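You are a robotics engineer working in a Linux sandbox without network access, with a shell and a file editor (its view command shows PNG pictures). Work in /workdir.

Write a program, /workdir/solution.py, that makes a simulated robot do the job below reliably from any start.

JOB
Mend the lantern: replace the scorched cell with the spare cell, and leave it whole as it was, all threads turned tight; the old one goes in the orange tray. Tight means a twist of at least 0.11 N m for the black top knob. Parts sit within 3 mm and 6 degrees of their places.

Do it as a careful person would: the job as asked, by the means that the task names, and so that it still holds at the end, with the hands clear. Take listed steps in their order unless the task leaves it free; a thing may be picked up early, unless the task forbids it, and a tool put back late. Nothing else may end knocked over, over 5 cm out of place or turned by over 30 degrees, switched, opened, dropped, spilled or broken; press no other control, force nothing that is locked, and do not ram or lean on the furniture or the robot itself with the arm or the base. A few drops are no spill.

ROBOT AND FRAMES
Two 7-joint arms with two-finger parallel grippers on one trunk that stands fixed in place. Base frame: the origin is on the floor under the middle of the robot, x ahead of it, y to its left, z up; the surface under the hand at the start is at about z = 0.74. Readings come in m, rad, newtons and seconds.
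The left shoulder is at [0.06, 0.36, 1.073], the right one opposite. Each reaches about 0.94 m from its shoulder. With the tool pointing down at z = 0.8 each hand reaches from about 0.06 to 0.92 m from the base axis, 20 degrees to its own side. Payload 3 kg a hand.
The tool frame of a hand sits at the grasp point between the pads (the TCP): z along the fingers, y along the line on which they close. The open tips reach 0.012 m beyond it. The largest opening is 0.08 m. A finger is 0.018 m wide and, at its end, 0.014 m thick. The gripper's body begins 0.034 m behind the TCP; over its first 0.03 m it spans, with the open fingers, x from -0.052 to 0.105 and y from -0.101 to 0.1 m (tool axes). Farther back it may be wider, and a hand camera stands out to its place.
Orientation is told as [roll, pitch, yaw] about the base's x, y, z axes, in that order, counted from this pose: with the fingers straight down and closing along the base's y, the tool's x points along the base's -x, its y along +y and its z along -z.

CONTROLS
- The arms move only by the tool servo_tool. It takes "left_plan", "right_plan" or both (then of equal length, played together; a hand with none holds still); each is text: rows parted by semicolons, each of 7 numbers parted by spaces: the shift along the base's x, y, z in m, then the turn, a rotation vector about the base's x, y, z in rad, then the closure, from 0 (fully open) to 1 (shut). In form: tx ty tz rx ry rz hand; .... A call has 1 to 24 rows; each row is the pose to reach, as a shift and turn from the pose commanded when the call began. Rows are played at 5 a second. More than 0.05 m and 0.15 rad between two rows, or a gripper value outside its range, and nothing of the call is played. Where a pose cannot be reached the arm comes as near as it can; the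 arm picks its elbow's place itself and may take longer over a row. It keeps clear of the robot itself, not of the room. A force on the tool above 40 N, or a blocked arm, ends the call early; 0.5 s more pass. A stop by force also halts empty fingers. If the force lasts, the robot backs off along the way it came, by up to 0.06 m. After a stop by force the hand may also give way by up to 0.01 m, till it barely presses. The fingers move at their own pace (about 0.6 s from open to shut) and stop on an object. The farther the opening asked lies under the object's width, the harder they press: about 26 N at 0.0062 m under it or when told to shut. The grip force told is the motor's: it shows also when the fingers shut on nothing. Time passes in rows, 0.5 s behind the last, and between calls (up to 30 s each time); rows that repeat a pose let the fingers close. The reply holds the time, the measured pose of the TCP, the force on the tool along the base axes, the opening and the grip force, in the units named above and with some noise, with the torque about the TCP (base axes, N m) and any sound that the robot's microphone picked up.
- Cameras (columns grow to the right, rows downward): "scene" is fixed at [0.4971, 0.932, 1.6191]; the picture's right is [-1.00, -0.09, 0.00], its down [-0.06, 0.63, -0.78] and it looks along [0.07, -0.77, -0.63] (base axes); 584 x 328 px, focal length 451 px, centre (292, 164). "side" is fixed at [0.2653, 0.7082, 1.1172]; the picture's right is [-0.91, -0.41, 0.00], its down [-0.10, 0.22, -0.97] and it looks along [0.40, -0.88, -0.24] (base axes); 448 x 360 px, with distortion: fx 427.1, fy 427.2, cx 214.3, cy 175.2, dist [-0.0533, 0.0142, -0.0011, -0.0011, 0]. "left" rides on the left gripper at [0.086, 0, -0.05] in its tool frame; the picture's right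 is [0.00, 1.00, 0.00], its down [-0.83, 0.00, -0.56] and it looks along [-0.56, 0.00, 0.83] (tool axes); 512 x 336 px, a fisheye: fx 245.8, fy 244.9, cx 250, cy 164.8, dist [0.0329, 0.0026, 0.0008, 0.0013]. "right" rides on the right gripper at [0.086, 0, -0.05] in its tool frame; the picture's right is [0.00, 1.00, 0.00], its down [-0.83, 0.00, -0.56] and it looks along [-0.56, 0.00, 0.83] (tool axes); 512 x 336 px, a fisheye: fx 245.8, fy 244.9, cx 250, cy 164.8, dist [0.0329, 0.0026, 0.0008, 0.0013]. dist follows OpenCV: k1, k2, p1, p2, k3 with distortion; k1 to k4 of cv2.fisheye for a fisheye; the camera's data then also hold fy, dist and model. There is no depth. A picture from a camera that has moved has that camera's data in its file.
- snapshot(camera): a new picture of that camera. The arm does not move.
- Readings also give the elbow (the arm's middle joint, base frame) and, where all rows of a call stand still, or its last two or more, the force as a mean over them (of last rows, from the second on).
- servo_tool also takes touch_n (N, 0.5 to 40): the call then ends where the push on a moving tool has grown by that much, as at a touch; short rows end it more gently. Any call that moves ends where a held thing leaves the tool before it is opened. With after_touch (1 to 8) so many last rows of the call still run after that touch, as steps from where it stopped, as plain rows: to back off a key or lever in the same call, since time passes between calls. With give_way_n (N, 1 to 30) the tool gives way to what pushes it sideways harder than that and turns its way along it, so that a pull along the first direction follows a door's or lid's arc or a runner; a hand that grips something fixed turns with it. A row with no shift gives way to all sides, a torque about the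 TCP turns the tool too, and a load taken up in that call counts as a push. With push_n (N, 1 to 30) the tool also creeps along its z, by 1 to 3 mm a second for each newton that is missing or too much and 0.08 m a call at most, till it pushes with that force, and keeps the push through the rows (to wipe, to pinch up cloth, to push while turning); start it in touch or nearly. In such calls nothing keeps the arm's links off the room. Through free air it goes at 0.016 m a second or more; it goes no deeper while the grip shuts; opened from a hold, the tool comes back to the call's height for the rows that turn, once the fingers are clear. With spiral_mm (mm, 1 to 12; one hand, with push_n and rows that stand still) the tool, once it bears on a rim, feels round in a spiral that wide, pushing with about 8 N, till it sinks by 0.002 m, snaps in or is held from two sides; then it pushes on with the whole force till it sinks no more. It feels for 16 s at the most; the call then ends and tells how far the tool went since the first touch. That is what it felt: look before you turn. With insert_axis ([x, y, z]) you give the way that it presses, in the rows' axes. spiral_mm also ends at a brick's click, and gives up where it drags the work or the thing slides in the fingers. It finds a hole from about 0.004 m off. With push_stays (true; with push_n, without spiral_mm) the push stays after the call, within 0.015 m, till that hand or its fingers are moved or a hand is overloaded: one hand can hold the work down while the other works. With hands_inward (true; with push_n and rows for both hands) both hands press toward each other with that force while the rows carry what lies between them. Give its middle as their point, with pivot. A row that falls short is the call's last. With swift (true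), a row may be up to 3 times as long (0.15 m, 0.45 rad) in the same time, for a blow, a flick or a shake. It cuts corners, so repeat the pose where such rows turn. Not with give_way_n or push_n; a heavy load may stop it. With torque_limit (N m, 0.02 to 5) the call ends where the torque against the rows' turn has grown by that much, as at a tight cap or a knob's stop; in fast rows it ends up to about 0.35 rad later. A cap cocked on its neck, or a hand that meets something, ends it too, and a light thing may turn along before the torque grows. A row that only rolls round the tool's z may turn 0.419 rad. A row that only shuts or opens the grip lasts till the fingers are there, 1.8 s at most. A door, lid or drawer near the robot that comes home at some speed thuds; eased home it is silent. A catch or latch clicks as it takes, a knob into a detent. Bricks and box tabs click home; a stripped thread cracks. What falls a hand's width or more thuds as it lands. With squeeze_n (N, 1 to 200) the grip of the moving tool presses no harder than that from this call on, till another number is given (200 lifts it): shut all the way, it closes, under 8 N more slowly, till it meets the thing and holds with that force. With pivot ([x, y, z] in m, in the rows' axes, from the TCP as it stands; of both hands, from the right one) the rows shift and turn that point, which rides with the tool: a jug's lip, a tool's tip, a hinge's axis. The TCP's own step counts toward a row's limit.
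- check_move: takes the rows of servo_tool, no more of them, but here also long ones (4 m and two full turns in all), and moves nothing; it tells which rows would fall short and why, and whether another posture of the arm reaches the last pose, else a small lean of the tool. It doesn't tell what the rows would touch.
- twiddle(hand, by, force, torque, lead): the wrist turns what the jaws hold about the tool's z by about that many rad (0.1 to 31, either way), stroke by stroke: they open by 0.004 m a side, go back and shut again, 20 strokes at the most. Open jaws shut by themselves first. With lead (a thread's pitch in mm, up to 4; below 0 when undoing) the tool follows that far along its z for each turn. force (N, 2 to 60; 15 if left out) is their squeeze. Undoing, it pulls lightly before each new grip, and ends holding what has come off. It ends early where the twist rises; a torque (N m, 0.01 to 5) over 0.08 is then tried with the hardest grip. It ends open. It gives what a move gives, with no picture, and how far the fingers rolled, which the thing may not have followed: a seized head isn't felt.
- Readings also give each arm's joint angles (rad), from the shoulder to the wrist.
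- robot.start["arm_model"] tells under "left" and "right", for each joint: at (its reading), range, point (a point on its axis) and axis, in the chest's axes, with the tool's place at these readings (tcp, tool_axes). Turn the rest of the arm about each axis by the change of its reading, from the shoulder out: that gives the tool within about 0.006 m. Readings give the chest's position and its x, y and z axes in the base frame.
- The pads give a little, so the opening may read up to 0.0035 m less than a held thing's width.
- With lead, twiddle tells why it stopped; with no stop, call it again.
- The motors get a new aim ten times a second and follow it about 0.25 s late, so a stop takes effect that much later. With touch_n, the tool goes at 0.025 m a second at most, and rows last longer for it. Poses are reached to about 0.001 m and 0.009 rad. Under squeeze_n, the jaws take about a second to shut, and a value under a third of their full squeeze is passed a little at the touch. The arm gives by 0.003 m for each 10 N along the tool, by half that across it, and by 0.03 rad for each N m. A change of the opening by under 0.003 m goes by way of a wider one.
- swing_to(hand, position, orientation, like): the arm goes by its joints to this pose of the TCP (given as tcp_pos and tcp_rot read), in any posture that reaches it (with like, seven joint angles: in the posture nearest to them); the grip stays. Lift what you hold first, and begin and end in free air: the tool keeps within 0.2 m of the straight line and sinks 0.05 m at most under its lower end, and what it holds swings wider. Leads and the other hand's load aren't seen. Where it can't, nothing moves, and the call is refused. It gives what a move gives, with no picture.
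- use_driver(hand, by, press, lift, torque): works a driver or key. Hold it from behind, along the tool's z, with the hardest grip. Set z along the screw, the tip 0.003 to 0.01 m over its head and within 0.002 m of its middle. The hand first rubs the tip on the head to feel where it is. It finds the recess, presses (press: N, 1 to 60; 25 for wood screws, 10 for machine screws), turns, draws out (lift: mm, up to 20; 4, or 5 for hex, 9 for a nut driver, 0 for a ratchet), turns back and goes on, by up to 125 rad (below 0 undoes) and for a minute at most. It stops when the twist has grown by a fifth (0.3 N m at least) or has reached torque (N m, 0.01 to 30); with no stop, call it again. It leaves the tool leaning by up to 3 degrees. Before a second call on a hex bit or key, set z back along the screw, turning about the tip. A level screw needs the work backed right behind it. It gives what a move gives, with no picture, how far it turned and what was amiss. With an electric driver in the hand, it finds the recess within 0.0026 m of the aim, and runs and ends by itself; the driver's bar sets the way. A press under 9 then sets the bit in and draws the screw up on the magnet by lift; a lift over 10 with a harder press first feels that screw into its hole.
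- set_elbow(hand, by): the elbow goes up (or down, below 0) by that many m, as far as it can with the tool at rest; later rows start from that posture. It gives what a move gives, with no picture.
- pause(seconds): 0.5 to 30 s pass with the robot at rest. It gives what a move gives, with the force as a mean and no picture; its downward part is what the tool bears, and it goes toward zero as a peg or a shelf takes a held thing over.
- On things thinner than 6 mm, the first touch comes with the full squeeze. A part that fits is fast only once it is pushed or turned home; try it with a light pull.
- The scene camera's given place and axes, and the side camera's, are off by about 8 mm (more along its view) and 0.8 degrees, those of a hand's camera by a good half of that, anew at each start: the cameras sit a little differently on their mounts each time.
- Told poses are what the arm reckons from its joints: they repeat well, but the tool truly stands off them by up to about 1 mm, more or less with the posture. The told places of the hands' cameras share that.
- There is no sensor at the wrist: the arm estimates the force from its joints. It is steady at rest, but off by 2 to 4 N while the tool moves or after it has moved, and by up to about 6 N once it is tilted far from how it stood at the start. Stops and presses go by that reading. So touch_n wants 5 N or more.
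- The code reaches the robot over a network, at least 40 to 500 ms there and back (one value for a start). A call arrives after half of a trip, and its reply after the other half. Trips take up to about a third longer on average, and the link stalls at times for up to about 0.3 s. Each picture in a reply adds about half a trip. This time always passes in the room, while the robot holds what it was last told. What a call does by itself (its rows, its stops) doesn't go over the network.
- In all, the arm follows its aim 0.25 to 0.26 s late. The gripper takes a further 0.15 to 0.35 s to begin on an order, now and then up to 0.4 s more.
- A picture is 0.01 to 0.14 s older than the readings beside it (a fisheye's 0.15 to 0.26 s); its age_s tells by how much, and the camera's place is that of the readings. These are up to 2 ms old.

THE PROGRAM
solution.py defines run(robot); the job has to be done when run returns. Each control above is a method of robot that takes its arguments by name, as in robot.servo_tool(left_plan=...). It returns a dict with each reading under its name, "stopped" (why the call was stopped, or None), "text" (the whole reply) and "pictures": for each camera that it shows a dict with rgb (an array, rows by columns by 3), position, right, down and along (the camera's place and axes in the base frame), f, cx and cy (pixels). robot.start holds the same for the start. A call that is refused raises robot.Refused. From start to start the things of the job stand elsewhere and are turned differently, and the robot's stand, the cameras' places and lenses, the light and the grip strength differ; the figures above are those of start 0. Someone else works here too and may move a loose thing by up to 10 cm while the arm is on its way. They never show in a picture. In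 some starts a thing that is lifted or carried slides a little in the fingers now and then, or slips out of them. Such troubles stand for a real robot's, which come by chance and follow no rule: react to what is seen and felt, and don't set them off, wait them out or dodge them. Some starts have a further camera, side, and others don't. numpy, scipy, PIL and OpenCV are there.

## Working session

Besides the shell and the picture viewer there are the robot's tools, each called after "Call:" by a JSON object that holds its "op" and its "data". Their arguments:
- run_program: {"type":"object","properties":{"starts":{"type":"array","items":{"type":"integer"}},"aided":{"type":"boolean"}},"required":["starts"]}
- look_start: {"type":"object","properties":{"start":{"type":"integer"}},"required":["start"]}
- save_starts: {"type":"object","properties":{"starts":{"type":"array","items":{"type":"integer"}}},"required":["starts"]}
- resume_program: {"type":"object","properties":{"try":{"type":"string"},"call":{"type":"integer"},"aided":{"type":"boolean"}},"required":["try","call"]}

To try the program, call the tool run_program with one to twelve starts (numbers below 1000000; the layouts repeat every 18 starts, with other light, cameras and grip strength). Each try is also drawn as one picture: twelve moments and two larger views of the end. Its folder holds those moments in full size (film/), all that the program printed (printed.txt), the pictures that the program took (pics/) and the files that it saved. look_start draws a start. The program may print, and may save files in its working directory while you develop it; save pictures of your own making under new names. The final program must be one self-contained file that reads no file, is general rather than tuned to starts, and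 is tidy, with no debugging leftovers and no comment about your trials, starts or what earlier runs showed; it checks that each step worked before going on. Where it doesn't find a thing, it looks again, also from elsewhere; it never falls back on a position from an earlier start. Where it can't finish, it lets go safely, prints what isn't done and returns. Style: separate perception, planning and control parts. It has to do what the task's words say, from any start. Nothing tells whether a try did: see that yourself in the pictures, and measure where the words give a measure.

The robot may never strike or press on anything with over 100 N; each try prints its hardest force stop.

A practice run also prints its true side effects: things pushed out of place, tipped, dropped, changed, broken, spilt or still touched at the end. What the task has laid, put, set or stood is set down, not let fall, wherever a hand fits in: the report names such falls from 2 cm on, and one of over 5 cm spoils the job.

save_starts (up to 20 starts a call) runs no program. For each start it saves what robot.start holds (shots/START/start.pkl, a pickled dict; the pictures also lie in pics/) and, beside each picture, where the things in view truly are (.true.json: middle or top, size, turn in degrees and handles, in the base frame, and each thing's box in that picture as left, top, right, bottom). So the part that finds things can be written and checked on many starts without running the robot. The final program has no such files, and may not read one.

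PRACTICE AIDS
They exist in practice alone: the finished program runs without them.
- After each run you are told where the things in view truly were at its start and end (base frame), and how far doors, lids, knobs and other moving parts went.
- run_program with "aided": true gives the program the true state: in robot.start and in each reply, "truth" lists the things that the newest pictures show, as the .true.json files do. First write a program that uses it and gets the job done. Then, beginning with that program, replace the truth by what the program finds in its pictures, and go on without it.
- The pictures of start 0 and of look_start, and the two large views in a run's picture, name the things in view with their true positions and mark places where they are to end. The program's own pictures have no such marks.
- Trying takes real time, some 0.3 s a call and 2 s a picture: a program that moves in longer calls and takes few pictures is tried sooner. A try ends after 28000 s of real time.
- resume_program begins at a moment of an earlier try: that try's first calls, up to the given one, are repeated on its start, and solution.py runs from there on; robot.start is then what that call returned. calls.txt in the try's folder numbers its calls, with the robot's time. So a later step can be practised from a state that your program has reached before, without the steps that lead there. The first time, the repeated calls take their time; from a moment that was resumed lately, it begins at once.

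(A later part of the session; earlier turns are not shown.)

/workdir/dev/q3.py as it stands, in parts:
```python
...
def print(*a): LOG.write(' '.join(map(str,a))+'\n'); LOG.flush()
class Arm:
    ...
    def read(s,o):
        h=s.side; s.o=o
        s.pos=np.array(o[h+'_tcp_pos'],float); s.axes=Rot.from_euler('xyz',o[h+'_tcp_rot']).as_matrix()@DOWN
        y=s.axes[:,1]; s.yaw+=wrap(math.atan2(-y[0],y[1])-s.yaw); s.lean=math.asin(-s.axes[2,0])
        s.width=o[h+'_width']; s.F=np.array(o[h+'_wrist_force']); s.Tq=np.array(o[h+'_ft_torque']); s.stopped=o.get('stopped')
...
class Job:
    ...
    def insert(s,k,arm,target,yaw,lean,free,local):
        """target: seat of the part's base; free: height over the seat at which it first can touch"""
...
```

```bash
cd /workdir; for r in 015_start4 015_start6 015_start14; do echo "=== $r"; grep -n -B6 -A3 -E "thud|left the tool|w=0.000" runs/$r/printed.txt | head -24 | cut -c1-220; done; tail -5 runs/016_start6/printed.txt; ls runs/016_start6/pics | head
```

```text
=== 015_start4
51-t226 c100 p036 old_parked w=0.0406 F=[-1.5  0.1  1.1]  old [0.565, -0.16, 0.772] yaw -90.0 tilt 0 inhand [39.1 -0.1 64.6]
52-az old (np.float64(0.03), np.float64(0.04085629304015971), np.float64(3.141592653589793))
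53-t240 c104 p037 old_hover w=0.0499 F=[-0.6 -1.4  1.5]  old [0.565, -0.16, 0.772] yaw -90.0 tilt 0 inhand [15.4 -0.6 81. ] foot [ 0.6793 -0.1571] yaw -105.0
54-t243 c107 p038 old_around w=0.0499 F=[-1.5 -0.2 -0.1]  old [0.565, -0.16, 0.772] yaw -90.0 tilt 0 inhand [11.4  0.2 23.4]
55-t245 c108 p039 old_gripped w=0.0175 F=[-1.5 -0.6  0. ]  old [0.565, -0.16, 0.772] yaw -90.0 tilt 0 inhand [11.4  0.1 23.4]
56-t247 c109 p040 old_lifted w=0.0175 F=[-1.1 -2.6 -1.2]  old [0.565, -0.16, 0.813] yaw -90.0 tilt 0 inhand [10.6 -0.1 23. ]
57:   SOUND ['heard: thud']
58:   STOPPED stopped in row 14 (left hand): the held thing left the tool; the commanded pose is now the measured one [0.7046 0.192  0.9798]
59-DROPPED at tray_look [0.7046 0.192  0.9798]  old [0.682, 0.105, 0.749] yaw -74.0 tilt 90 inhand [  6.5 -89.9 230.7] tray [0.83, 0.174, 0.754] yaw -90.0 tilt 0 inhand [-121.4   11.8  228.4]
60-t256 c113 p042 lost0 w=0.0797 F=[ 0.2 -0.2  0.3]  knob [0.54, -0.061, 0.75] yaw -90.0 tilt 0 inhand [ 100.5 -283.8  230.7] hood [0.6, -0.36, 0.795] yaw -105.0 tilt 0 inhand [ -27.3 -560.5  184.7] deck [0.501, -0.24, 0
61-t257 c114 p043 lost1 w=0.0797 F=[ 1.1 -0.7  1.9]  knob [0.54, -0.061, 0.75] yaw -90.0 tilt 0 inhand [  23.3 -265.1  229.7] hood [0.6, -0.36, 0.795] yaw -105.0 tilt 0 inhand [-105.1 -541.9  186. ] deck [0.501, -0.24, 0
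=== 015_start6
52-az old (np.float64(0.03), np.float64(0.04585420113851201), np.float64(3.141592653589793))
53-t238 c100 p037 old_hover w=0.0502 F=[1.  1.2 0.9]  old [0.504, -0.219, 0.772] yaw -90.0 tilt 0 inhand [15.6  0.3 81.6] foot [ 0.6726 -0.0414] yaw -168.0
54-t242 c104 p038 old_around w=0.0502 F=[-0.6  0.9  1. ]  old [0.504, -0.219, 0.772] yaw -90.0 tilt 0 inhand [11.5  0.1 23.4]
55-t244 c105 p039 old_gripped w=0.0175 F=[-0.6  0.9  1.2]  old [0.504, -0.219, 0.773] yaw -90.0 tilt 1 inhand [10.9  0.1 22.6]
56-t246 c106 p040 old_lifted w=0.0175 F=[ 0.1  0.7 -0.4]  old [0.504, -0.219, 0.813] yaw -90.0 tilt 1 inhand [11.6  0.5 22.8]
57-t252 c108 p041 tray_look w=0.0175 F=[0.2 0.4 0.7]  old [0.7, 0.164, 0.957] yaw -107.0 tilt 36 inhand [11.9  0.7 23. ] tray [0.83, 0.124, 0.754] yaw -90.0 tilt 0 inhand [-1.245e+02  1.000e-01  2.258e+02]
58:   SOUND ['heard: thud, thud']
59:   STOPPED stopped in row 16 (left hand): the held thing left the tool; the commanded pose is now the measured one [0.7115 0.1612 0.9805]
60-DROPPED at tray_over [0.8068 0.1307 0.8716]  old [0.59, 0.129, 0.749] yaw 105.0 tilt 90 inhand [-238.8   64.   -30.5] tray [0.83, 0.124, 0.754] yaw -90.0 tilt 0 inhand [-53.2  -0.5 107.6]
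61-t267 c113 p043 lost0 w=0.0795 F=[0.7 0.5 1.3]  knob [0.579, -0.18, 0.75] yaw -139.0 tilt 0 inhand [-127.9  364.1  228.9] hood [0.5, 0.08, 0.795] yaw -169.0 tilt 0 inhand [-279.4  138.4  184.1] deck [0.48, -0.1, 0.757]
62-t269 c114 p044 lost1 w=0.0795 F=[0.  0.5 1.5]  knob [0.579, -0.18, 0.75] yaw -139.0 tilt 0 inhand [-51.6 341.6 229.6] hood [0.5, 0.08, 0.795] yaw -169.0 tilt 0 inhand [-202.6  115.7  184.8] deck [0.48, -0.1, 0.757] ya
=== 015_start14
52-t231 c100 p038 tray_done w=0.0304 F=[ 1.8 -1.5  2.8]  old [0.832, 0.076, 0.753] yaw 119.0 tilt 90 inhand [-52.   -0.4 110. ]
53-az spare (np.float64(0.03), np.float64(0.03462182695625308), np.float64(3.141592653589793))
54-t250 c105 p039 spare_hover w=0.0504 F=[-0.1 -0.9  0. ]  spare [0.554, -0.297, 0.772] yaw -169.0 tilt 0 inhand [15.7  0.2 81. ] foot [ 0.6808 -0.1686] yaw -24.0
55-t252 c107 p040 spare_around w=0.0504 F=[ 2.  -1.   1.2]  spare [0.554, -0.297, 0.772] yaw -169.0 tilt 0 inhand [11.   0.1 23.2]
56-t255 c108 p041 spare_gripped w=0.0174 F=[ 1.8 -1.1  1. ]  spare [0.554, -0.297, 0.773] yaw -169.0 tilt 0 inhand [10.5 -0.  22.4]
57-DROPPED at spare_lifted [ 0.5495 -0.2969  0.8375]  spare [0.554, -0.299, 0.772] yaw -171.0 tilt 0 inhand [33.8 -1.8 56.3]
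58:   STOPPED stopped in row 1 (right hand): the held thing left the tool; the commanded pose is now the measured one [ 0.5495 -0.297   0.8376]
59-t260 c111 p043 lost0 w=0.0798 F=[ 1.  -1.2  1.2]  knob [0.541, -0.06, 0.75] yaw 13.0 tilt 0 inhand [  7.8 236.2  87.6] hood [0.6, -0.419, 0.795] yaw -23.0 tilt 0 inhand [ -50.3 -122.9   42.4] deck [0.48, -0.2, 0.757] 
60-t261 c112 p044 lost1 w=0.0798 F=[ 0.7 -0.1 -1. ]  knob [0.541, -0.06, 0.75] yaw 13.0 tilt 0 inhand [-70.  238.6  86.6] hood [0.6, -0.419, 0.795] yaw -23.0 tilt 0 inhand [-131.6 -120.1   43.1] deck [0.48, -0.2, 0.757] 
61-STOP dropped
000_left.json
000_left.png
000_right.json
000_right.png
000_scene.json
000_scene.png
000_side.json
000_side.png
002_scene.json
002_scene.png
```

```bash
cd /workdir; cat > dev/slides.py <<'E'
import re,glob,sys
import numpy as np
for d in sorted(glob.glob('runs/01[456]_*')):
    f=d+'/log.txt'
    try: L=open(f).read().split('\n')
    except: L=open(d+'/printed.txt').read().split('\n')
    out=[];cur=None
    for l in L:
        m=re.match(r't(\d+) c\d+ p\d+ (\w+) w=([\d.]+).*?inhand \[([^\]]*)\]',l)
        if not m: continue
        name=m.group(2); k=name.split('_')[0]
        try: v=np.array([float(x) for x in m.group(4).split()])
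        except: continue
        if name.endswith('gripped') or name=='un_last': cur=v; continue
        if cur is not None and any(name.endswith(e) for e in('lifted','carried','lifted2','_over','near','look','pull','over2')):
            if np.linalg.norm(v-cur)>2.2: out.append('%s t%s %s'%(name,m.group(1),(v-cur).round(1)))
            cur=v
    print(d[5:],out)
E
python3 dev/slides.py | cut -c1-330
```

```text
014_start0 []
014_start9 []
015_start1 []
015_start10 []
015_start11 []
015_start12 ['knob_lifted t126 [0.8 0.2 3.3]']
015_start13 ['hood_lifted2 t376 [ 0.2 -0.2  5.8]']
015_start14 ['tray_look t212 [ 0.  -0.6  4.1]']
015_start2 ['knob_over t366 [1.2 1.9 0.2]']
015_start3 []
015_start4 []
015_start6 []
015_start7 ['knob_lifted t144 [-2.  -1.3 -0.9]']
015_start8 []
016_start14 []
016_start15 []
016_start16 []
016_start17 []
016_start18 []
016_start19 ['hood_over t320 [ 1.  -1.4  1.5]', 'knob_over t352 [2. 0. 1.]']
016_start20 []
016_start21 []
016_start25 ['knob_over t347 [2.3 1.5 0.1]']
016_start4 []
016_start5 []
016_start6 []
```

```bash
cd /workdir; cat topng.py; ls runs/016_start5/*.pkl | sed 's/.*\///' | tr '\n' ' '; python3 topng.py v/a.png 3 1.2 'runs/016_start5/p001*' 'runs/016_start5/p002*' 'runs/016_start5/p003*' 'runs/016_start5/p004*' 'runs/016_start5/p005*' 'runs/016_start5/p006*' 'runs/016_start5/p007*' 'runs/016_start5/p008*' 'runs/016_start5/p009*'
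```

```text
import sys,pickle,cv2,numpy as np,glob
# out cols scale pkl...
out,cols,scale=sys.argv[1],int(sys.argv[2]),float(sys.argv[3]); fs=[f for a in sys.argv[4:] for f in sorted(glob.glob(a))]
ims=[cv2.resize(pickle.load(open(f,'rb'))[0]['rgb'][...,::-1],None,fx=scale,fy=scale,interpolation=cv2.INTER_CUBIC if scale>1 else cv2.INTER_AREA) for f in fs]
h,w=ims[0].shape[:2]; rows=(len(ims)+cols-1)//cols; M=np.zeros((rows*h,cols*w,3),np.uint8)
for k,i in enumerate(ims):
    M[k//cols*h:k//cols*h+i.shape[0],k%cols*w:k%cols*w+i.shape[1]]=i
    cv2.putText(M,fs[k].split('/')[-2][4:]+' '+fs[k].split('/')[-1][:-4],(k%cols*w+30,k//cols*h+14),0,0.45,(0,255,255),1)
cv2.imwrite(out,M)
p001_survey0.pkl p002_survey1.pkl p003_calib0.pkl p004_calib1.pkl p005_calib2.pkl p006_calib3.pkl p007_calib4.pkl p008_knob_hover.pkl p009_un0.pkl p010_un3.pkl p011_un6.pkl p012_un9.pkl p013_un_last.pkl p014_un_pull.pkl p015_knob_lifted.pkl p016_knob_carried.pkl p017_knob_parked.pkl p018_hood_hover.pkl p019_hood_around.pkl p020_hood_gripped.pkl p021_hood_lifted.pkl p022_hood_carried.pkl p023_hood_parked.pkl p024_deck_hover.pkl p025_deck_around.pkl p026_deck_gripped.pkl p027_deck_lifted.pkl p028_deck_carried.pkl p029_deck_parked.pkl p030_cells.pkl p031_old_hover.pkl p032_old_around.pkl p033_old_gripped.pkl p034_old_lifted.pkl p035_tray_look.pkl p036_tray_over.pkl p037_tray_down.pkl p038_tray_done.pkl p039_overview.pkl p040_spare_hover.pkl p041_spare_around.pkl p042_spare_gripped.pkl p043_spare_lifted.pkl p044_spare_near.pkl p045_spare_over.pkl p046_spare_in.pkl p047_spare_left.pkl p048_deck_hover.pkl p049_deck_around.pkl p050_deck_gripped.pkl p051_deck_lifted2.pkl p052_deck_over.pkl p053_deck_in.pkl p054_deck_on.pkl p055_hood_hover.pkl p056_hood_around.pkl p057_hood_gripped.pkl p058_hood_lifted2.pkl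 p059_hood_over.pkl p060_hood_over2.pkl p061_hood_in.pkl p062_hood_on.pkl p063_knob_hover.pkl p064_knob_around.pkl p065_knob_gripped.pkl p066_knob_lifted2.pkl p067_knob_over.pkl p068_knob_in.pkl p069_on0.pkl p070_on2.pkl p071_on4.pkl p072_on6.pkl p073_on8.pkl p074_A0.pkl p075_A1.pkl p076_B.pkl p077_tight0.pkl p078_tight1.pkl p079_done.pkl p080_end.pkl 
```

View /workdir/v/a.png

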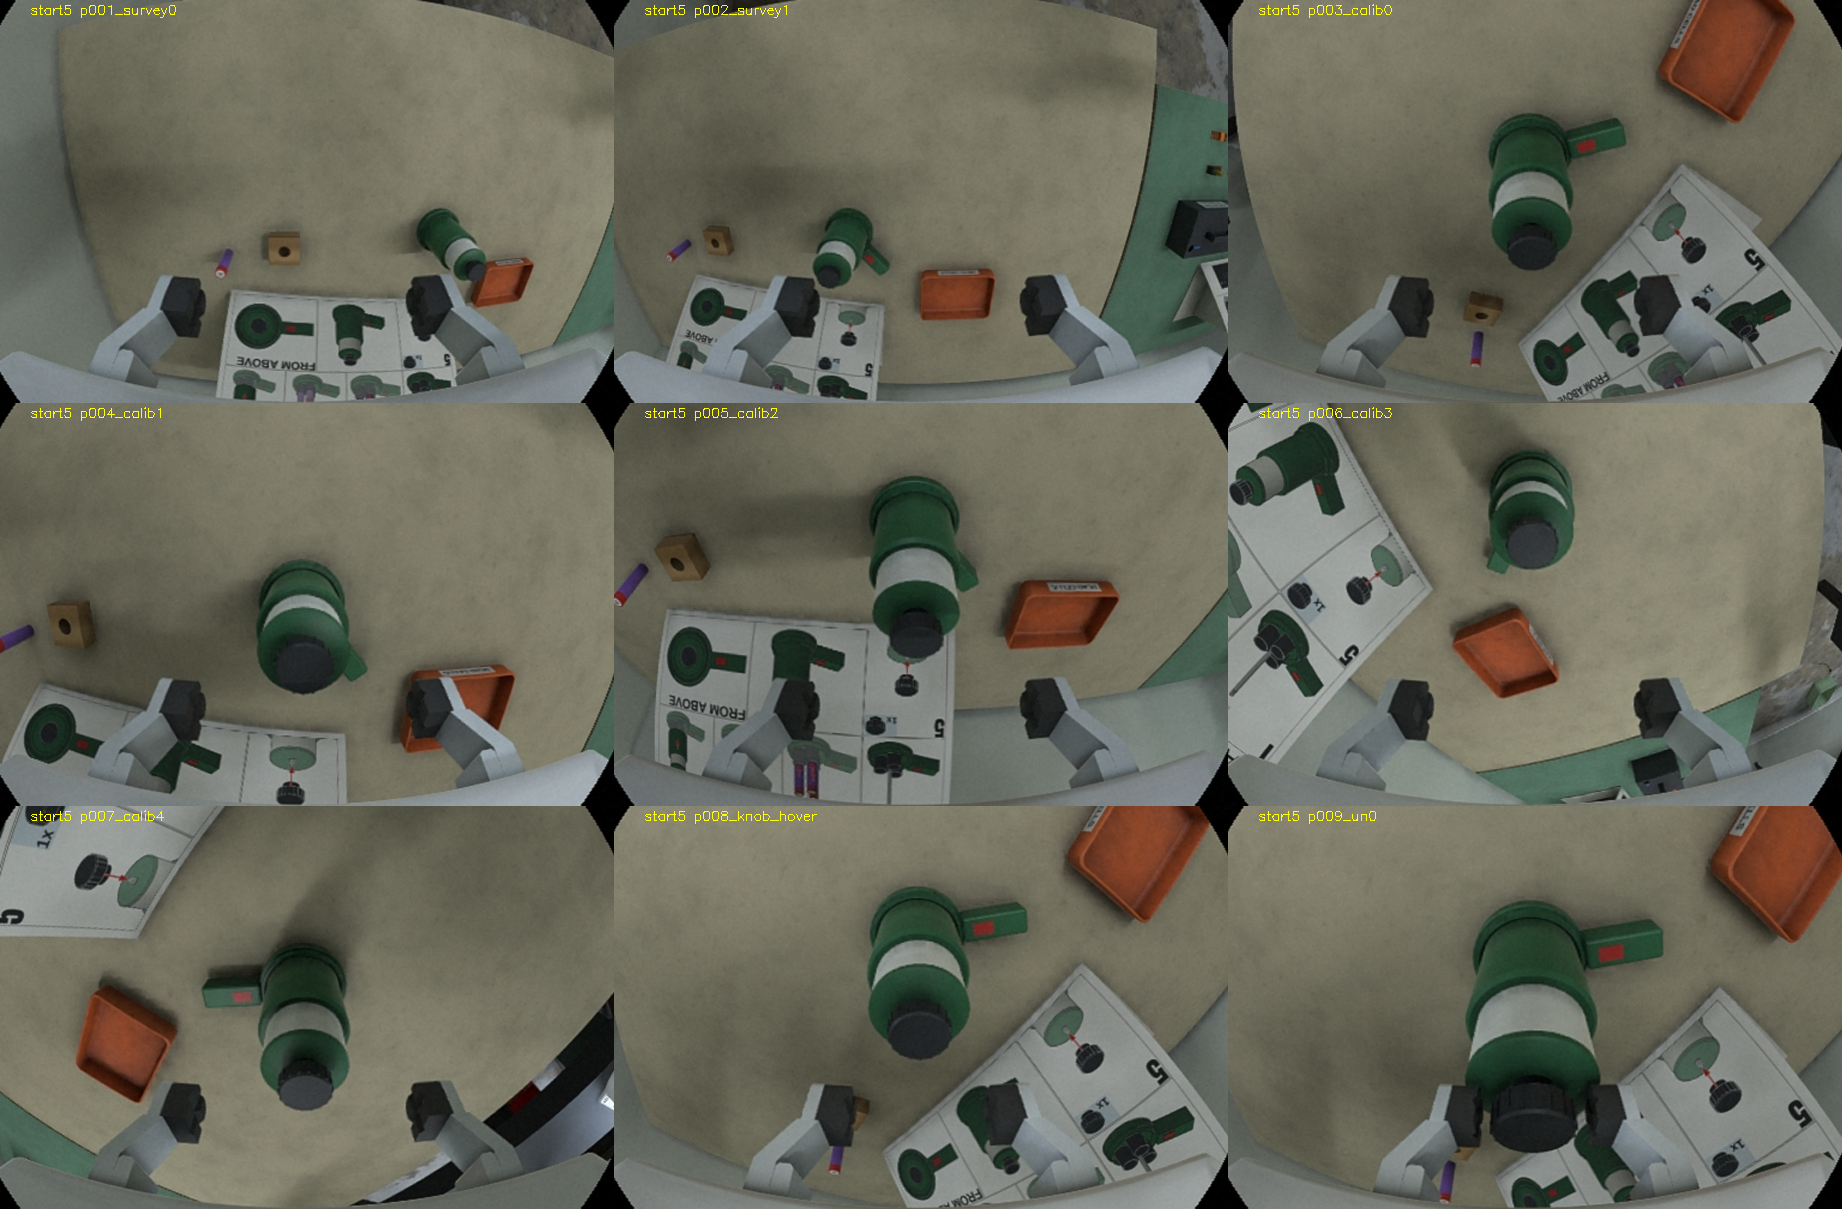

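```bash
cd /workdir; R=runs/016_start15; python3 topng.py v/a.png 4 0.95 $R/p017* $R/p018* $R/p021* $R/p023* $R/p024* $R/p027* $R/p029* $R/p030* $R/p031* $R/p034* $R/p036* $R/p038* $R/p039* $R/p040* $R/p044* $R/p045* $R/p047* $R/p052* $R/p059* $R/p067*
```

```text
(no output)
```

View /workdir/v/a.png

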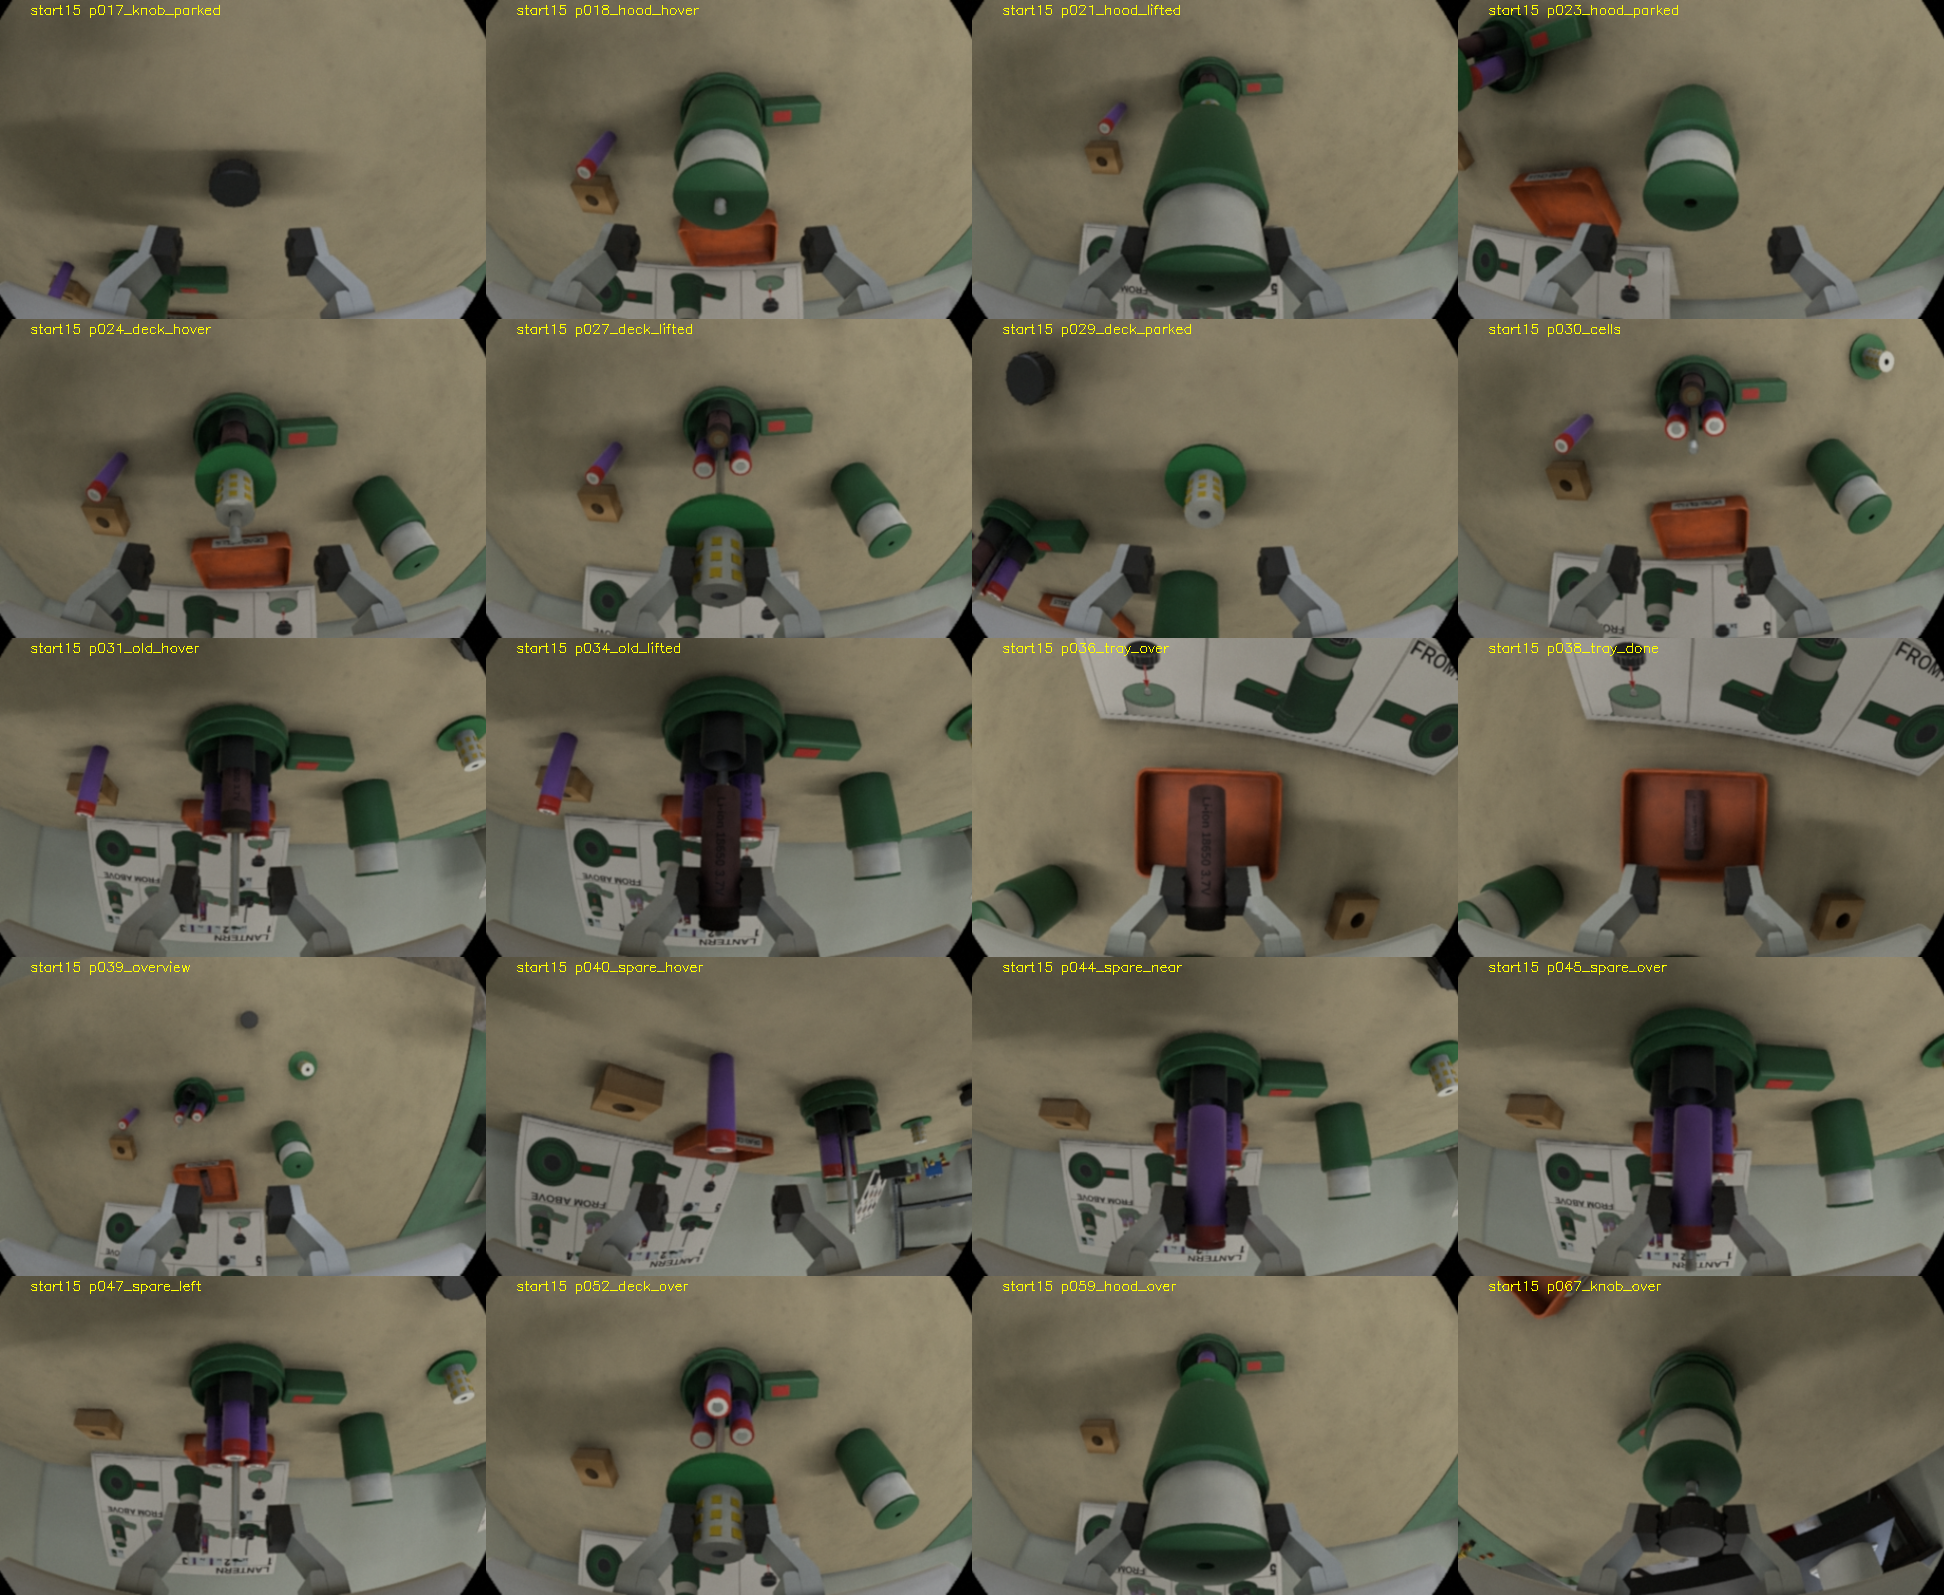

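```bash
cd /workdir; cat > dev/zoom.py <<'E'
import sys,pickle,cv2,numpy as np,glob
out,scale,cols=sys.argv[1],float(sys.argv[2]),int(sys.argv[3]); ims=[]
for a in sys.argv[4:]:
    f,b=a.split(':'); x,y,w,h=map(int,b.split(','))
    i=pickle.load(open(glob.glob(f)[0],'rb'))[0]['rgb'][y:y+h,x:x+w,::-1]
    i=(255*(i/255.)**0.65).astype(np.uint8)
    ims.append(cv2.resize(i,None,fx=scale,fy=scale,interpolation=cv2.INTER_CUBIC))
h=max(i.shape[0] for i in ims); w=max(i.shape[1] for i in ims); rows=(len(ims)+cols-1)//cols; M=np.zeros((rows*h,cols*w,3),np.uint8)
for k,i in enumerate(ims): M[k//cols*h:k//cols*h+i.shape[0],k%cols*w:k%cols*w+i.shape[1]]=i
cv2.imwrite(out,M)
E
R=runs/016_start5; python3 dev/zoom.py v/a.png 3 3 "$R/p005*:170,50,180,180" "$R/p014*:160,140,180,180" "$R/p031*:160,50,180,180" "$R/p034*:160,20,180,180" "$R/p024*:160,60,180,180" "$R/p067*:160,150,180,180"; python3 - <<'E'
import json,glob
for s in range(18):
    t=json.load(open(glob.glob('shots/%d/*scene.true.json'%s)[0] if glob.glob('shots/%d/*scene.true.json'%s) else glob.glob('shots/%d/**/*scene.true.json'%s,recursive=True)[0]))
    t=t['things'] if isinstance(t,dict) else t
    print(s,[(a['name'][:11],a.get('centre'),a.get('size') if a['name']=='scrap' else '') for a in t if a['name'] in('scrap','spare cell','spare cell stand','orange tray')])
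E
```

```text
0 [('spare cell', [0.67, 0.0, 0.772], ''), ('scrap', None, [0.124, 0.094]), ('spare cell ', [0.73, -0.276, 0.752], ''), ('orange tray', [0.83, 0.174, 0.754], '')]
1 [('spare cell', [0.577, -0.268, 0.772], ''), ('scrap', None, [0.124, 0.094]), ('orange tray', [0.822, 0.036, 0.754], '')]
2 [('spare cell', [0.794, -0.264, 0.772], ''), ('scrap', None, [0.124, 0.094]), ('orange tray', [0.83, 0.174, 0.754], ''), ('spare cell ', [0.798, -0.304, 0.752], '')]
3 [('spare cell', [0.833, -0.19, 0.772], ''), ('scrap', None, [0.124, 0.094]), ('spare cell ', [0.78, -0.426, 0.752], '')]
4 [('spare cell', [0.805, -0.141, 0.772], ''), ('scrap', None, [0.124, 0.094]), ('orange tray', [0.83, 0.174, 0.754], ''), ('spare cell ', [0.73, -0.276, 0.752], '')]
5 [('spare cell', [0.748, -0.474, 0.772], ''), ('scrap', None, [0.124, 0.094]), ('orange tray', [0.83, 0.074, 0.754], ''), ('spare cell ', [0.73, -0.376, 0.752], '')]
6 [('spare cell', [0.659, -0.384, 0.772], ''), ('scrap', None, [0.124, 0.094]), ('spare cell ', [0.73, -0.326, 0.752], '')]
7 [('spare cell', [0.757, -0.262, 0.772], ''), ('scrap', None, [0.124, 0.094]), ('orange tray', [0.83, 0.074, 0.754], ''), ('spare cell ', [0.73, -0.376, 0.752], '')]
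8 [('spare cell', [0.758, -0.308, 0.772], ''), ('scrap', None, [0.124, 0.094])]
9 [('spare cell', [0.823, -0.388, 0.772], ''), ('scrap', None, [0.124, 0.094]), ('orange tray', [0.83, 0.074, 0.754], '')]
10 [('spare cell', [0.762, -0.278, 0.772], ''), ('scrap', None, [0.124, 0.094])]
11 [('spare cell', [0.718, -0.109, 0.772], ''), ('scrap', None, [0.124, 0.094]), ('orange tray', [0.83, 0.174, 0.754], ''), ('spare cell ', [0.73, -0.276, 0.752], '')]
12 [('spare cell', [0.781, -0.258, 0.772], ''), ('scrap', None, [0.124, 0.094]), ('spare cell ', [0.78, -0.376, 0.752], '')]
13 [('spare cell', [0.759, -0.19, 0.772], ''), ('scrap', None, [0.124, 0.094]), ('spare cell ', [0.73, -0.276, 0.752], '')]
14 [('spare cell', [0.554, -0.297, 0.772], ''), ('scrap', None, [0.124, 0.094]), ('orange tray', [0.83, 0.074, 0.754], ''), ('spare cell ', [0.73, -0.376, 0.752], '')]
15 [('spare cell', [0.651, -0.385, 0.772], ''), ('scrap', None, [0.124, 0.094]), ('spare cell ', [0.73, -0.426, 0.752], '')]
16 [('spare cell', [0.696, -0.148, 0.772], ''), ('scrap', None, [0.124, 0.094]), ('orange tray', [0.83, -0.026, 0.754], ''), ('spare cell ', [0.73, -0.476, 0.752], '')]
17 [('spare cell', [0.779, -0.284, 0.772], ''), ('scrap', None, [0.124, 0.094]), ('spare cell ', [0.73, -0.376, 0.752], '')]
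```

View /workdir/v/a.png

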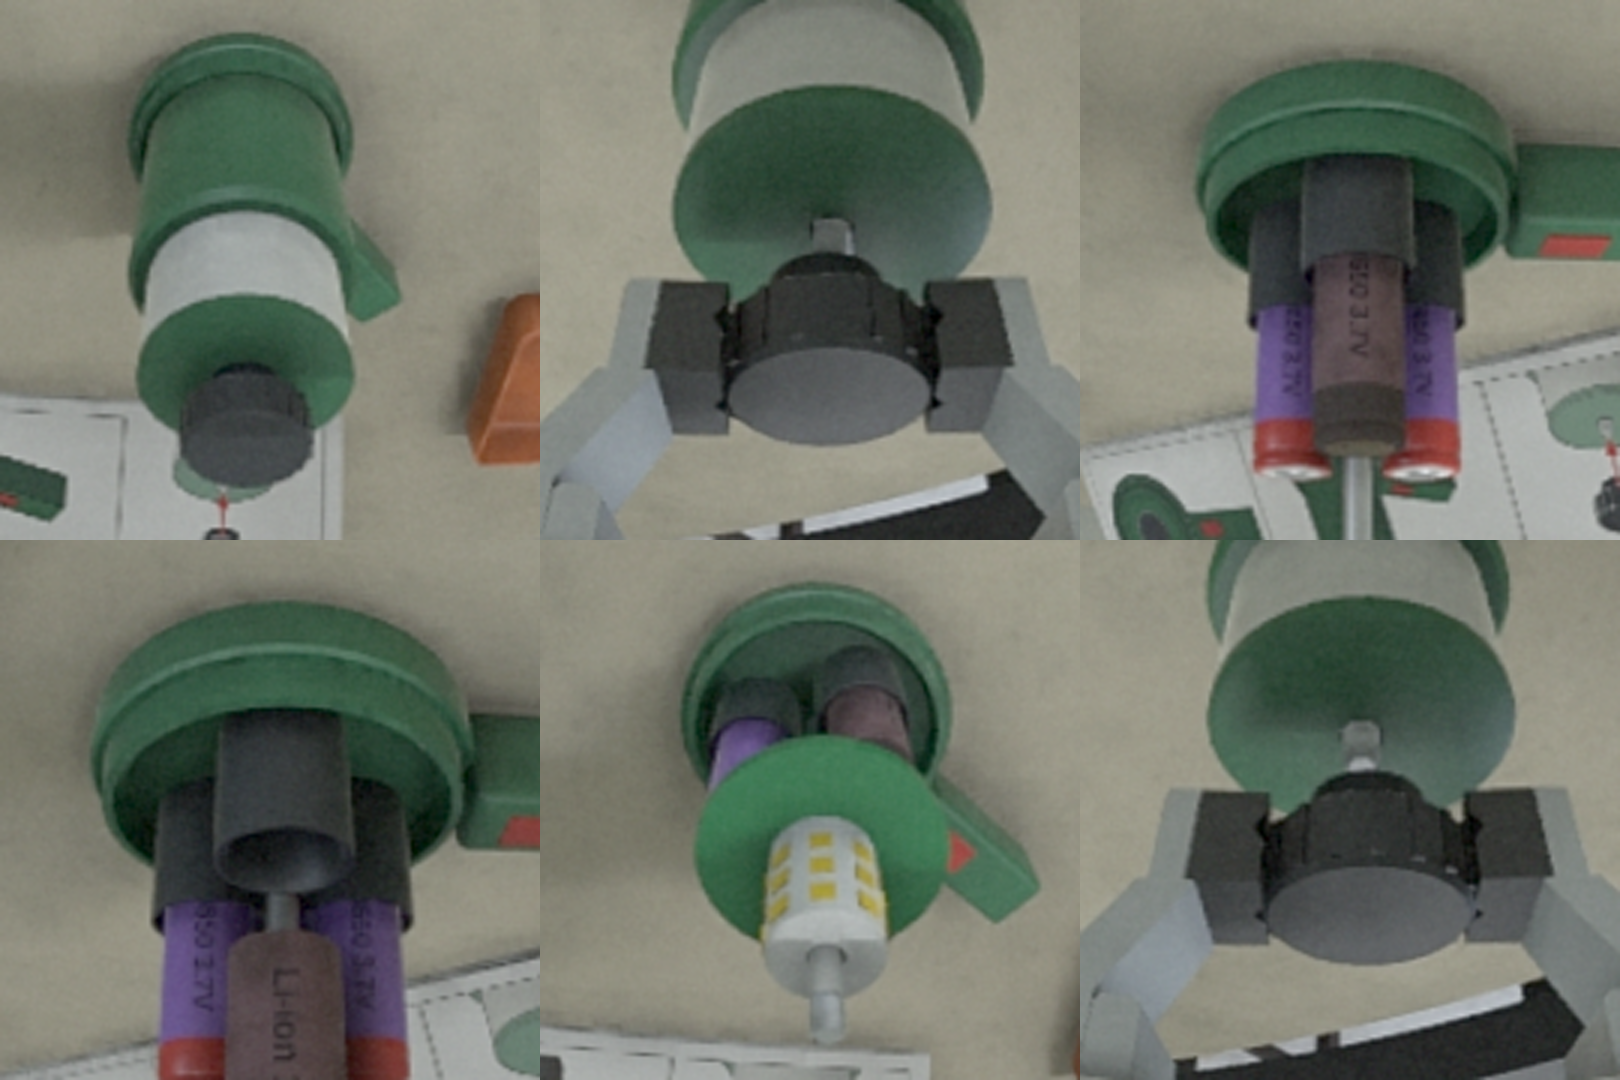

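```bash
mkdir -p /workdir/src; cd /workdir; cat > src/a_geometry.py <<'E'
"""Mend the lantern: swap its scorched cell for the spare one, and put the old one in the tray.

The file has five parts: geometry, the models of the things, perception, planning and control.
Lengths are in metres, angles in radians, and poses are 4 x 4 matrices in the robot's base frame.
"""
import itertools
import math

import cv2
import numpy as np
from scipy import ndimage
from scipy.spatial import cKDTree
from scipy.spatial.transform import Rotation

# ======================================================================================
# Geometry
# ======================================================================================

TABLE = 0.74
UP = np.array([0.0, 0.0, 1.0])
FINGERS_DOWN = np.diag([-1.0, 1.0, -1.0])


def wrap(angle):
    return (angle + math.pi) % math.tau - math.pi


def heading(angle):
    return np.array([math.cos(angle), math.sin(angle), 0.0])


def bearing(vector):
    return math.atan2(vector[1], vector[0])


def unit(vectors):
    return vectors / np.maximum(np.linalg.norm(vectors, axis=-1, keepdims=True), 1e-12)


def frame(position=(0, 0, 0), axes=None):
    pose = np.eye(4)
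    pose[:3, 3] = position
    if axes is not None:
        pose[:3, :3] = axes
    return pose


def turned(yaw, pitch=0.0):
    return Rotation.from_euler('yz', [pitch, yaw]).as_matrix()


def attitude(yaw, lean):
    """Axes of a hand that points down; a positive lean brings its camera side lower."""
    return turned(yaw, -lean) @ FINGERS_DOWN


def nudge(twist):
    """The small motion given by three shifts and a rotation vector."""
    return frame(twist[:3], Rotation.from_rotvec(twist[3:6]).as_matrix())


def carry(pose, points):
    return np.asarray(points) @ pose[:3, :3].T + pose[:3, 3]


def inverse(pose):
    return frame(-pose[:3, :3].T @ pose[:3, 3], pose[:3, :3].T)


def solve(residuals, spread, softness):
    """Robust Gauss-Newton steps for unknowns that are 0 within the given spread."""
    spread = np.asarray(spread, float)
    free = np.flatnonzero(spread)
    guess = np.zeros(len(spread))
    for _ in range(4):
        error = residuals(guess)
        slopes = np.column_stack([(residuals(guess + 1e-5 * np.eye(len(guess))[i]) - error) / 1e-5
                                  for i in free])
        weight = 1 / (softness ** 2 + error ** 2)
        prior = spread[free] ** -2
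        guess[free] -= np.linalg.solve(slopes.T * weight @ slopes + np.diag(prior),
                                       slopes.T @ (weight * error) + prior * guess[free])
    return guess


def slab(origin, rays, low, high):
    """Distances at which rays enter and leave the space between two parallel planes."""
    rays = np.where(np.abs(rays) < 1e-9, 1e-9, rays)
    first, second = (low - origin) / rays, (high - origin) / rays
    return np.minimum(first, second), np.maximum(first, second)


def line(start, end, spacing):
    """Points along a line, and its direction at each."""
    count = max(1, round(np.linalg.norm(end - start) / spacing))
    points = start + np.outer((np.arange(count) + 0.5) / count, end - start)
    return points, np.tile(unit(end - start), (count, 1))


class Cylinder:
    """A solid of one colour whose axis runs along z."""

    def __init__(self, colour, radius, low, high, centre=(0, 0, 0)):
        self.colour, self.radius, self.low, self.high = colour, radius, low, high
        self.centre = np.array(centre, float)

    def hit(self, origin, rays):
        origin = origin - self.centre
        flat = np.maximum(rays[:, 0] ** 2 + rays[:, 1] ** 2, 1e-12)
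        middle = -(rays[:, :2] @ origin[:2]) / flat
        square = middle ** 2 - (origin[:2] @ origin[:2] - self.radius ** 2) / flat
        half = np.sqrt(np.maximum(square, 0))
        near, far = slab(origin[2], rays[:, 2], self.low, self.high)
        near, far = np.maximum(near, middle - half), np.minimum(far, middle + half)
        return np.where((square > 0) & (near < far) & (near > 0), near, np.inf)

    def rim(self, height, spacing):
        angles = np.linspace(0, math.tau, max(8, round(math.tau * self.radius / spacing)), endpoint=False)
        outward = np.column_stack([np.cos(angles), np.sin(angles), 0 * angles])
        return self.centre + self.radius * outward + height * UP, np.cross(UP, outward)

    def outline(self, eye, spacing):
        """The curves that may show as edges from the eye."""
        curves = [self.rim(self.low, spacing), self.rim(self.high, spacing)]
        distance = np.linalg.norm((eye - self.centre)[:2])
        if distance > self.radius:
            for side in (-1, 1):
                angle = bearing(eye - self.centre) + side * math.acos(self.radius / distance)
                foot = self.centre + self.radius * heading(angle)
                curves.append(line(foot + self.low * UP, foot + self.high * UP, spacing))
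        return curves

    def skin(self, spacing):
        heights = np.linspace(self.low, self.high, 2 + int((self.high - self.low) / spacing))
        return np.vstack([self.rim(height, spacing)[0] for height in heights] + [self.centre + self.high * UP])


class Box:
    """A solid of one colour between two corners."""

    def __init__(self, colour, corner, opposite):
        self.colour = colour
        self.low, self.high = np.minimum(corner, opposite), np.maximum(corner, opposite)

    def hit(self, origin, rays):
        near, far = slab(origin, rays, self.low, self.high)
        near, far = near.max(axis=1), far.min(axis=1)
        return np.where((near < far) & (near > 0), near, np.inf)

    def outline(self, eye, spacing):
        corners = np.array(list(itertools.product(*zip(self.low, self.high))))
        return [line(a, b, spacing) for a, b in itertools.combinations(corners, 2) if np.count_nonzero(a - b) == 1]

    def skin(self, spacing):
        return np.vstack([points for points, _ in self.outline(None, spacing)])


E
cat > dev/data.py <<'E'
import glob,pickle,math,numpy as np
NAME=dict(knob='black top knob',hood='lantern hood',deck='white lamp deck',old='scorched cell',spare='spare cell',tray='orange tray',foot='green lantern foot',stand='spare cell stand',leaf='lantern leaflet')
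RUNS=sorted(glob.glob('/workdir/runs/01[456]_*'))
def load(run,pat):
    out=[]
    for f in sorted(glob.glob(run+'/p[0-9]*_'+pat+'.pkl')):
        p,m=pickle.load(open(f,'rb')); m['file']=f; out.append((p,m))
    return out
def src(*names):
    g={}
    for n in names: exec(compile(open('/workdir/src/'+n+'.py').read(),n,'exec'),g)
    return g
E
python3 - <<'E'
import sys; sys.path.insert(0,'dev')
from data import *
for r in RUNS[::2]:
    L=load(r,'*'); o=[]
    for p,m in L[::9]:
        o.append(np.median(p['rgb'][10:110,60:450].reshape(-1,3),0).astype(int).tolist())
    print(r[-11:],o[:6],round(p['f'],1),round(p['cx'],1),round(p['cy'],1),p['rgb'].shape)
p,m=L[0]; print({k:v for k,v in p.items() if k!='rgb'}); print(m['all']['green lantern foot'],m['all']['purple cell'])
E
```

```text
/014_start0 [[118, 104, 82], [114, 100, 79], [80, 71, 54], [99, 87, 68], [98, 86, 67], [108, 102, 85]] 245.8 250.0 164.8 (336, 512, 3)
/015_start1 [[123, 111, 88], [117, 104, 82], [106, 96, 76], [134, 120, 96], [119, 104, 83], [102, 91, 72]] 245.8 250.0 164.8 (336, 512, 3)
015_start11 [[133, 125, 101], [121, 113, 91], [118, 111, 90], [128, 121, 98], [109, 103, 85], [104, 98, 79]] 245.8 250.0 164.8 (336, 512, 3)
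015_start13 [[114, 105, 84], [131, 119, 96], [112, 103, 83], [116, 106, 86], [98, 92, 74], [72, 66, 52]] 245.8 250.0 164.8 (336, 512, 3)
/015_start2 [[118, 111, 89], [131, 123, 99], [127, 119, 96], [126, 118, 96], [116, 105, 84], [73, 69, 53]] 245.8 250.0 164.8 (336, 512, 3)
/015_start4 [[122, 113, 93], [131, 121, 100], [122, 114, 94], [118, 110, 91], [96, 90, 72]] 245.8 250.0 164.8 (336, 512, 3)
/015_start7 [[140, 131, 105], [125, 116, 92], [125, 117, 94], [119, 112, 90], [134, 124, 99], [104, 98, 77]] 245.8 250.0 164.8 (336, 512, 3)
016_start14 [[123, 116, 95], [125, 118, 97], [109, 103, 85], [127, 120, 99], [128, 119, 98], [89, 84, 68]] 245.8 250.0 164.8 (336, 512, 3)
016_start16 [[133, 123, 97], [118, 108, 85], [108, 100, 79], [107, 99, 78], [124, 113, 88], [89, 83, 64]] 245.8 250.0 164.8 (336, 512, 3)
016_start18 [[139, 131, 109], [145, 137, 114], [139, 131, 109], [128, 121, 101], [117, 109, 89]] 245.8 250.0 164.8 (336, 512, 3)
016_start20 [[122, 110, 88], [113, 102, 80], [114, 104, 82], [115, 104, 83], [95, 88, 70], [106, 95, 75]] 245.8 250.0 164.8 (336, 512, 3)
016_start25 [[118, 109, 91], [130, 117, 98], [124, 114, 95], [126, 116, 98], [119, 108, 89], [94, 86, 71]] 245.8 250.0 164.8 (336, 512, 3)
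/016_start5 [[120, 118, 100], [112, 109, 92], [112, 111, 93], [120, 118, 100], [114, 111, 94], [105, 103, 87]] 245.8 250.0 164.8 (336, 512, 3)
{'position': array([ 0.4886, -0.3501,  1.1696]), 'right': array([0.0011, 1.    , 0.0028]), 'down': array([ 0.941 , -0.0019,  0.3384]), 'along': array([ 0.3384,  0.0023, -0.941 ]), 'f': 245.8, 'cx': 250.0, 'cy': 164.8, 'fy': 244.9, 'dist': array([0.0329, 0.0026, 0.0008, 0.0013]), 'model': 'fisheye', 'age_s': 0.224}Traceback (most recent call last):
  File "<stdin>", line 8, in <module>
KeyError: 'purple cell'
```

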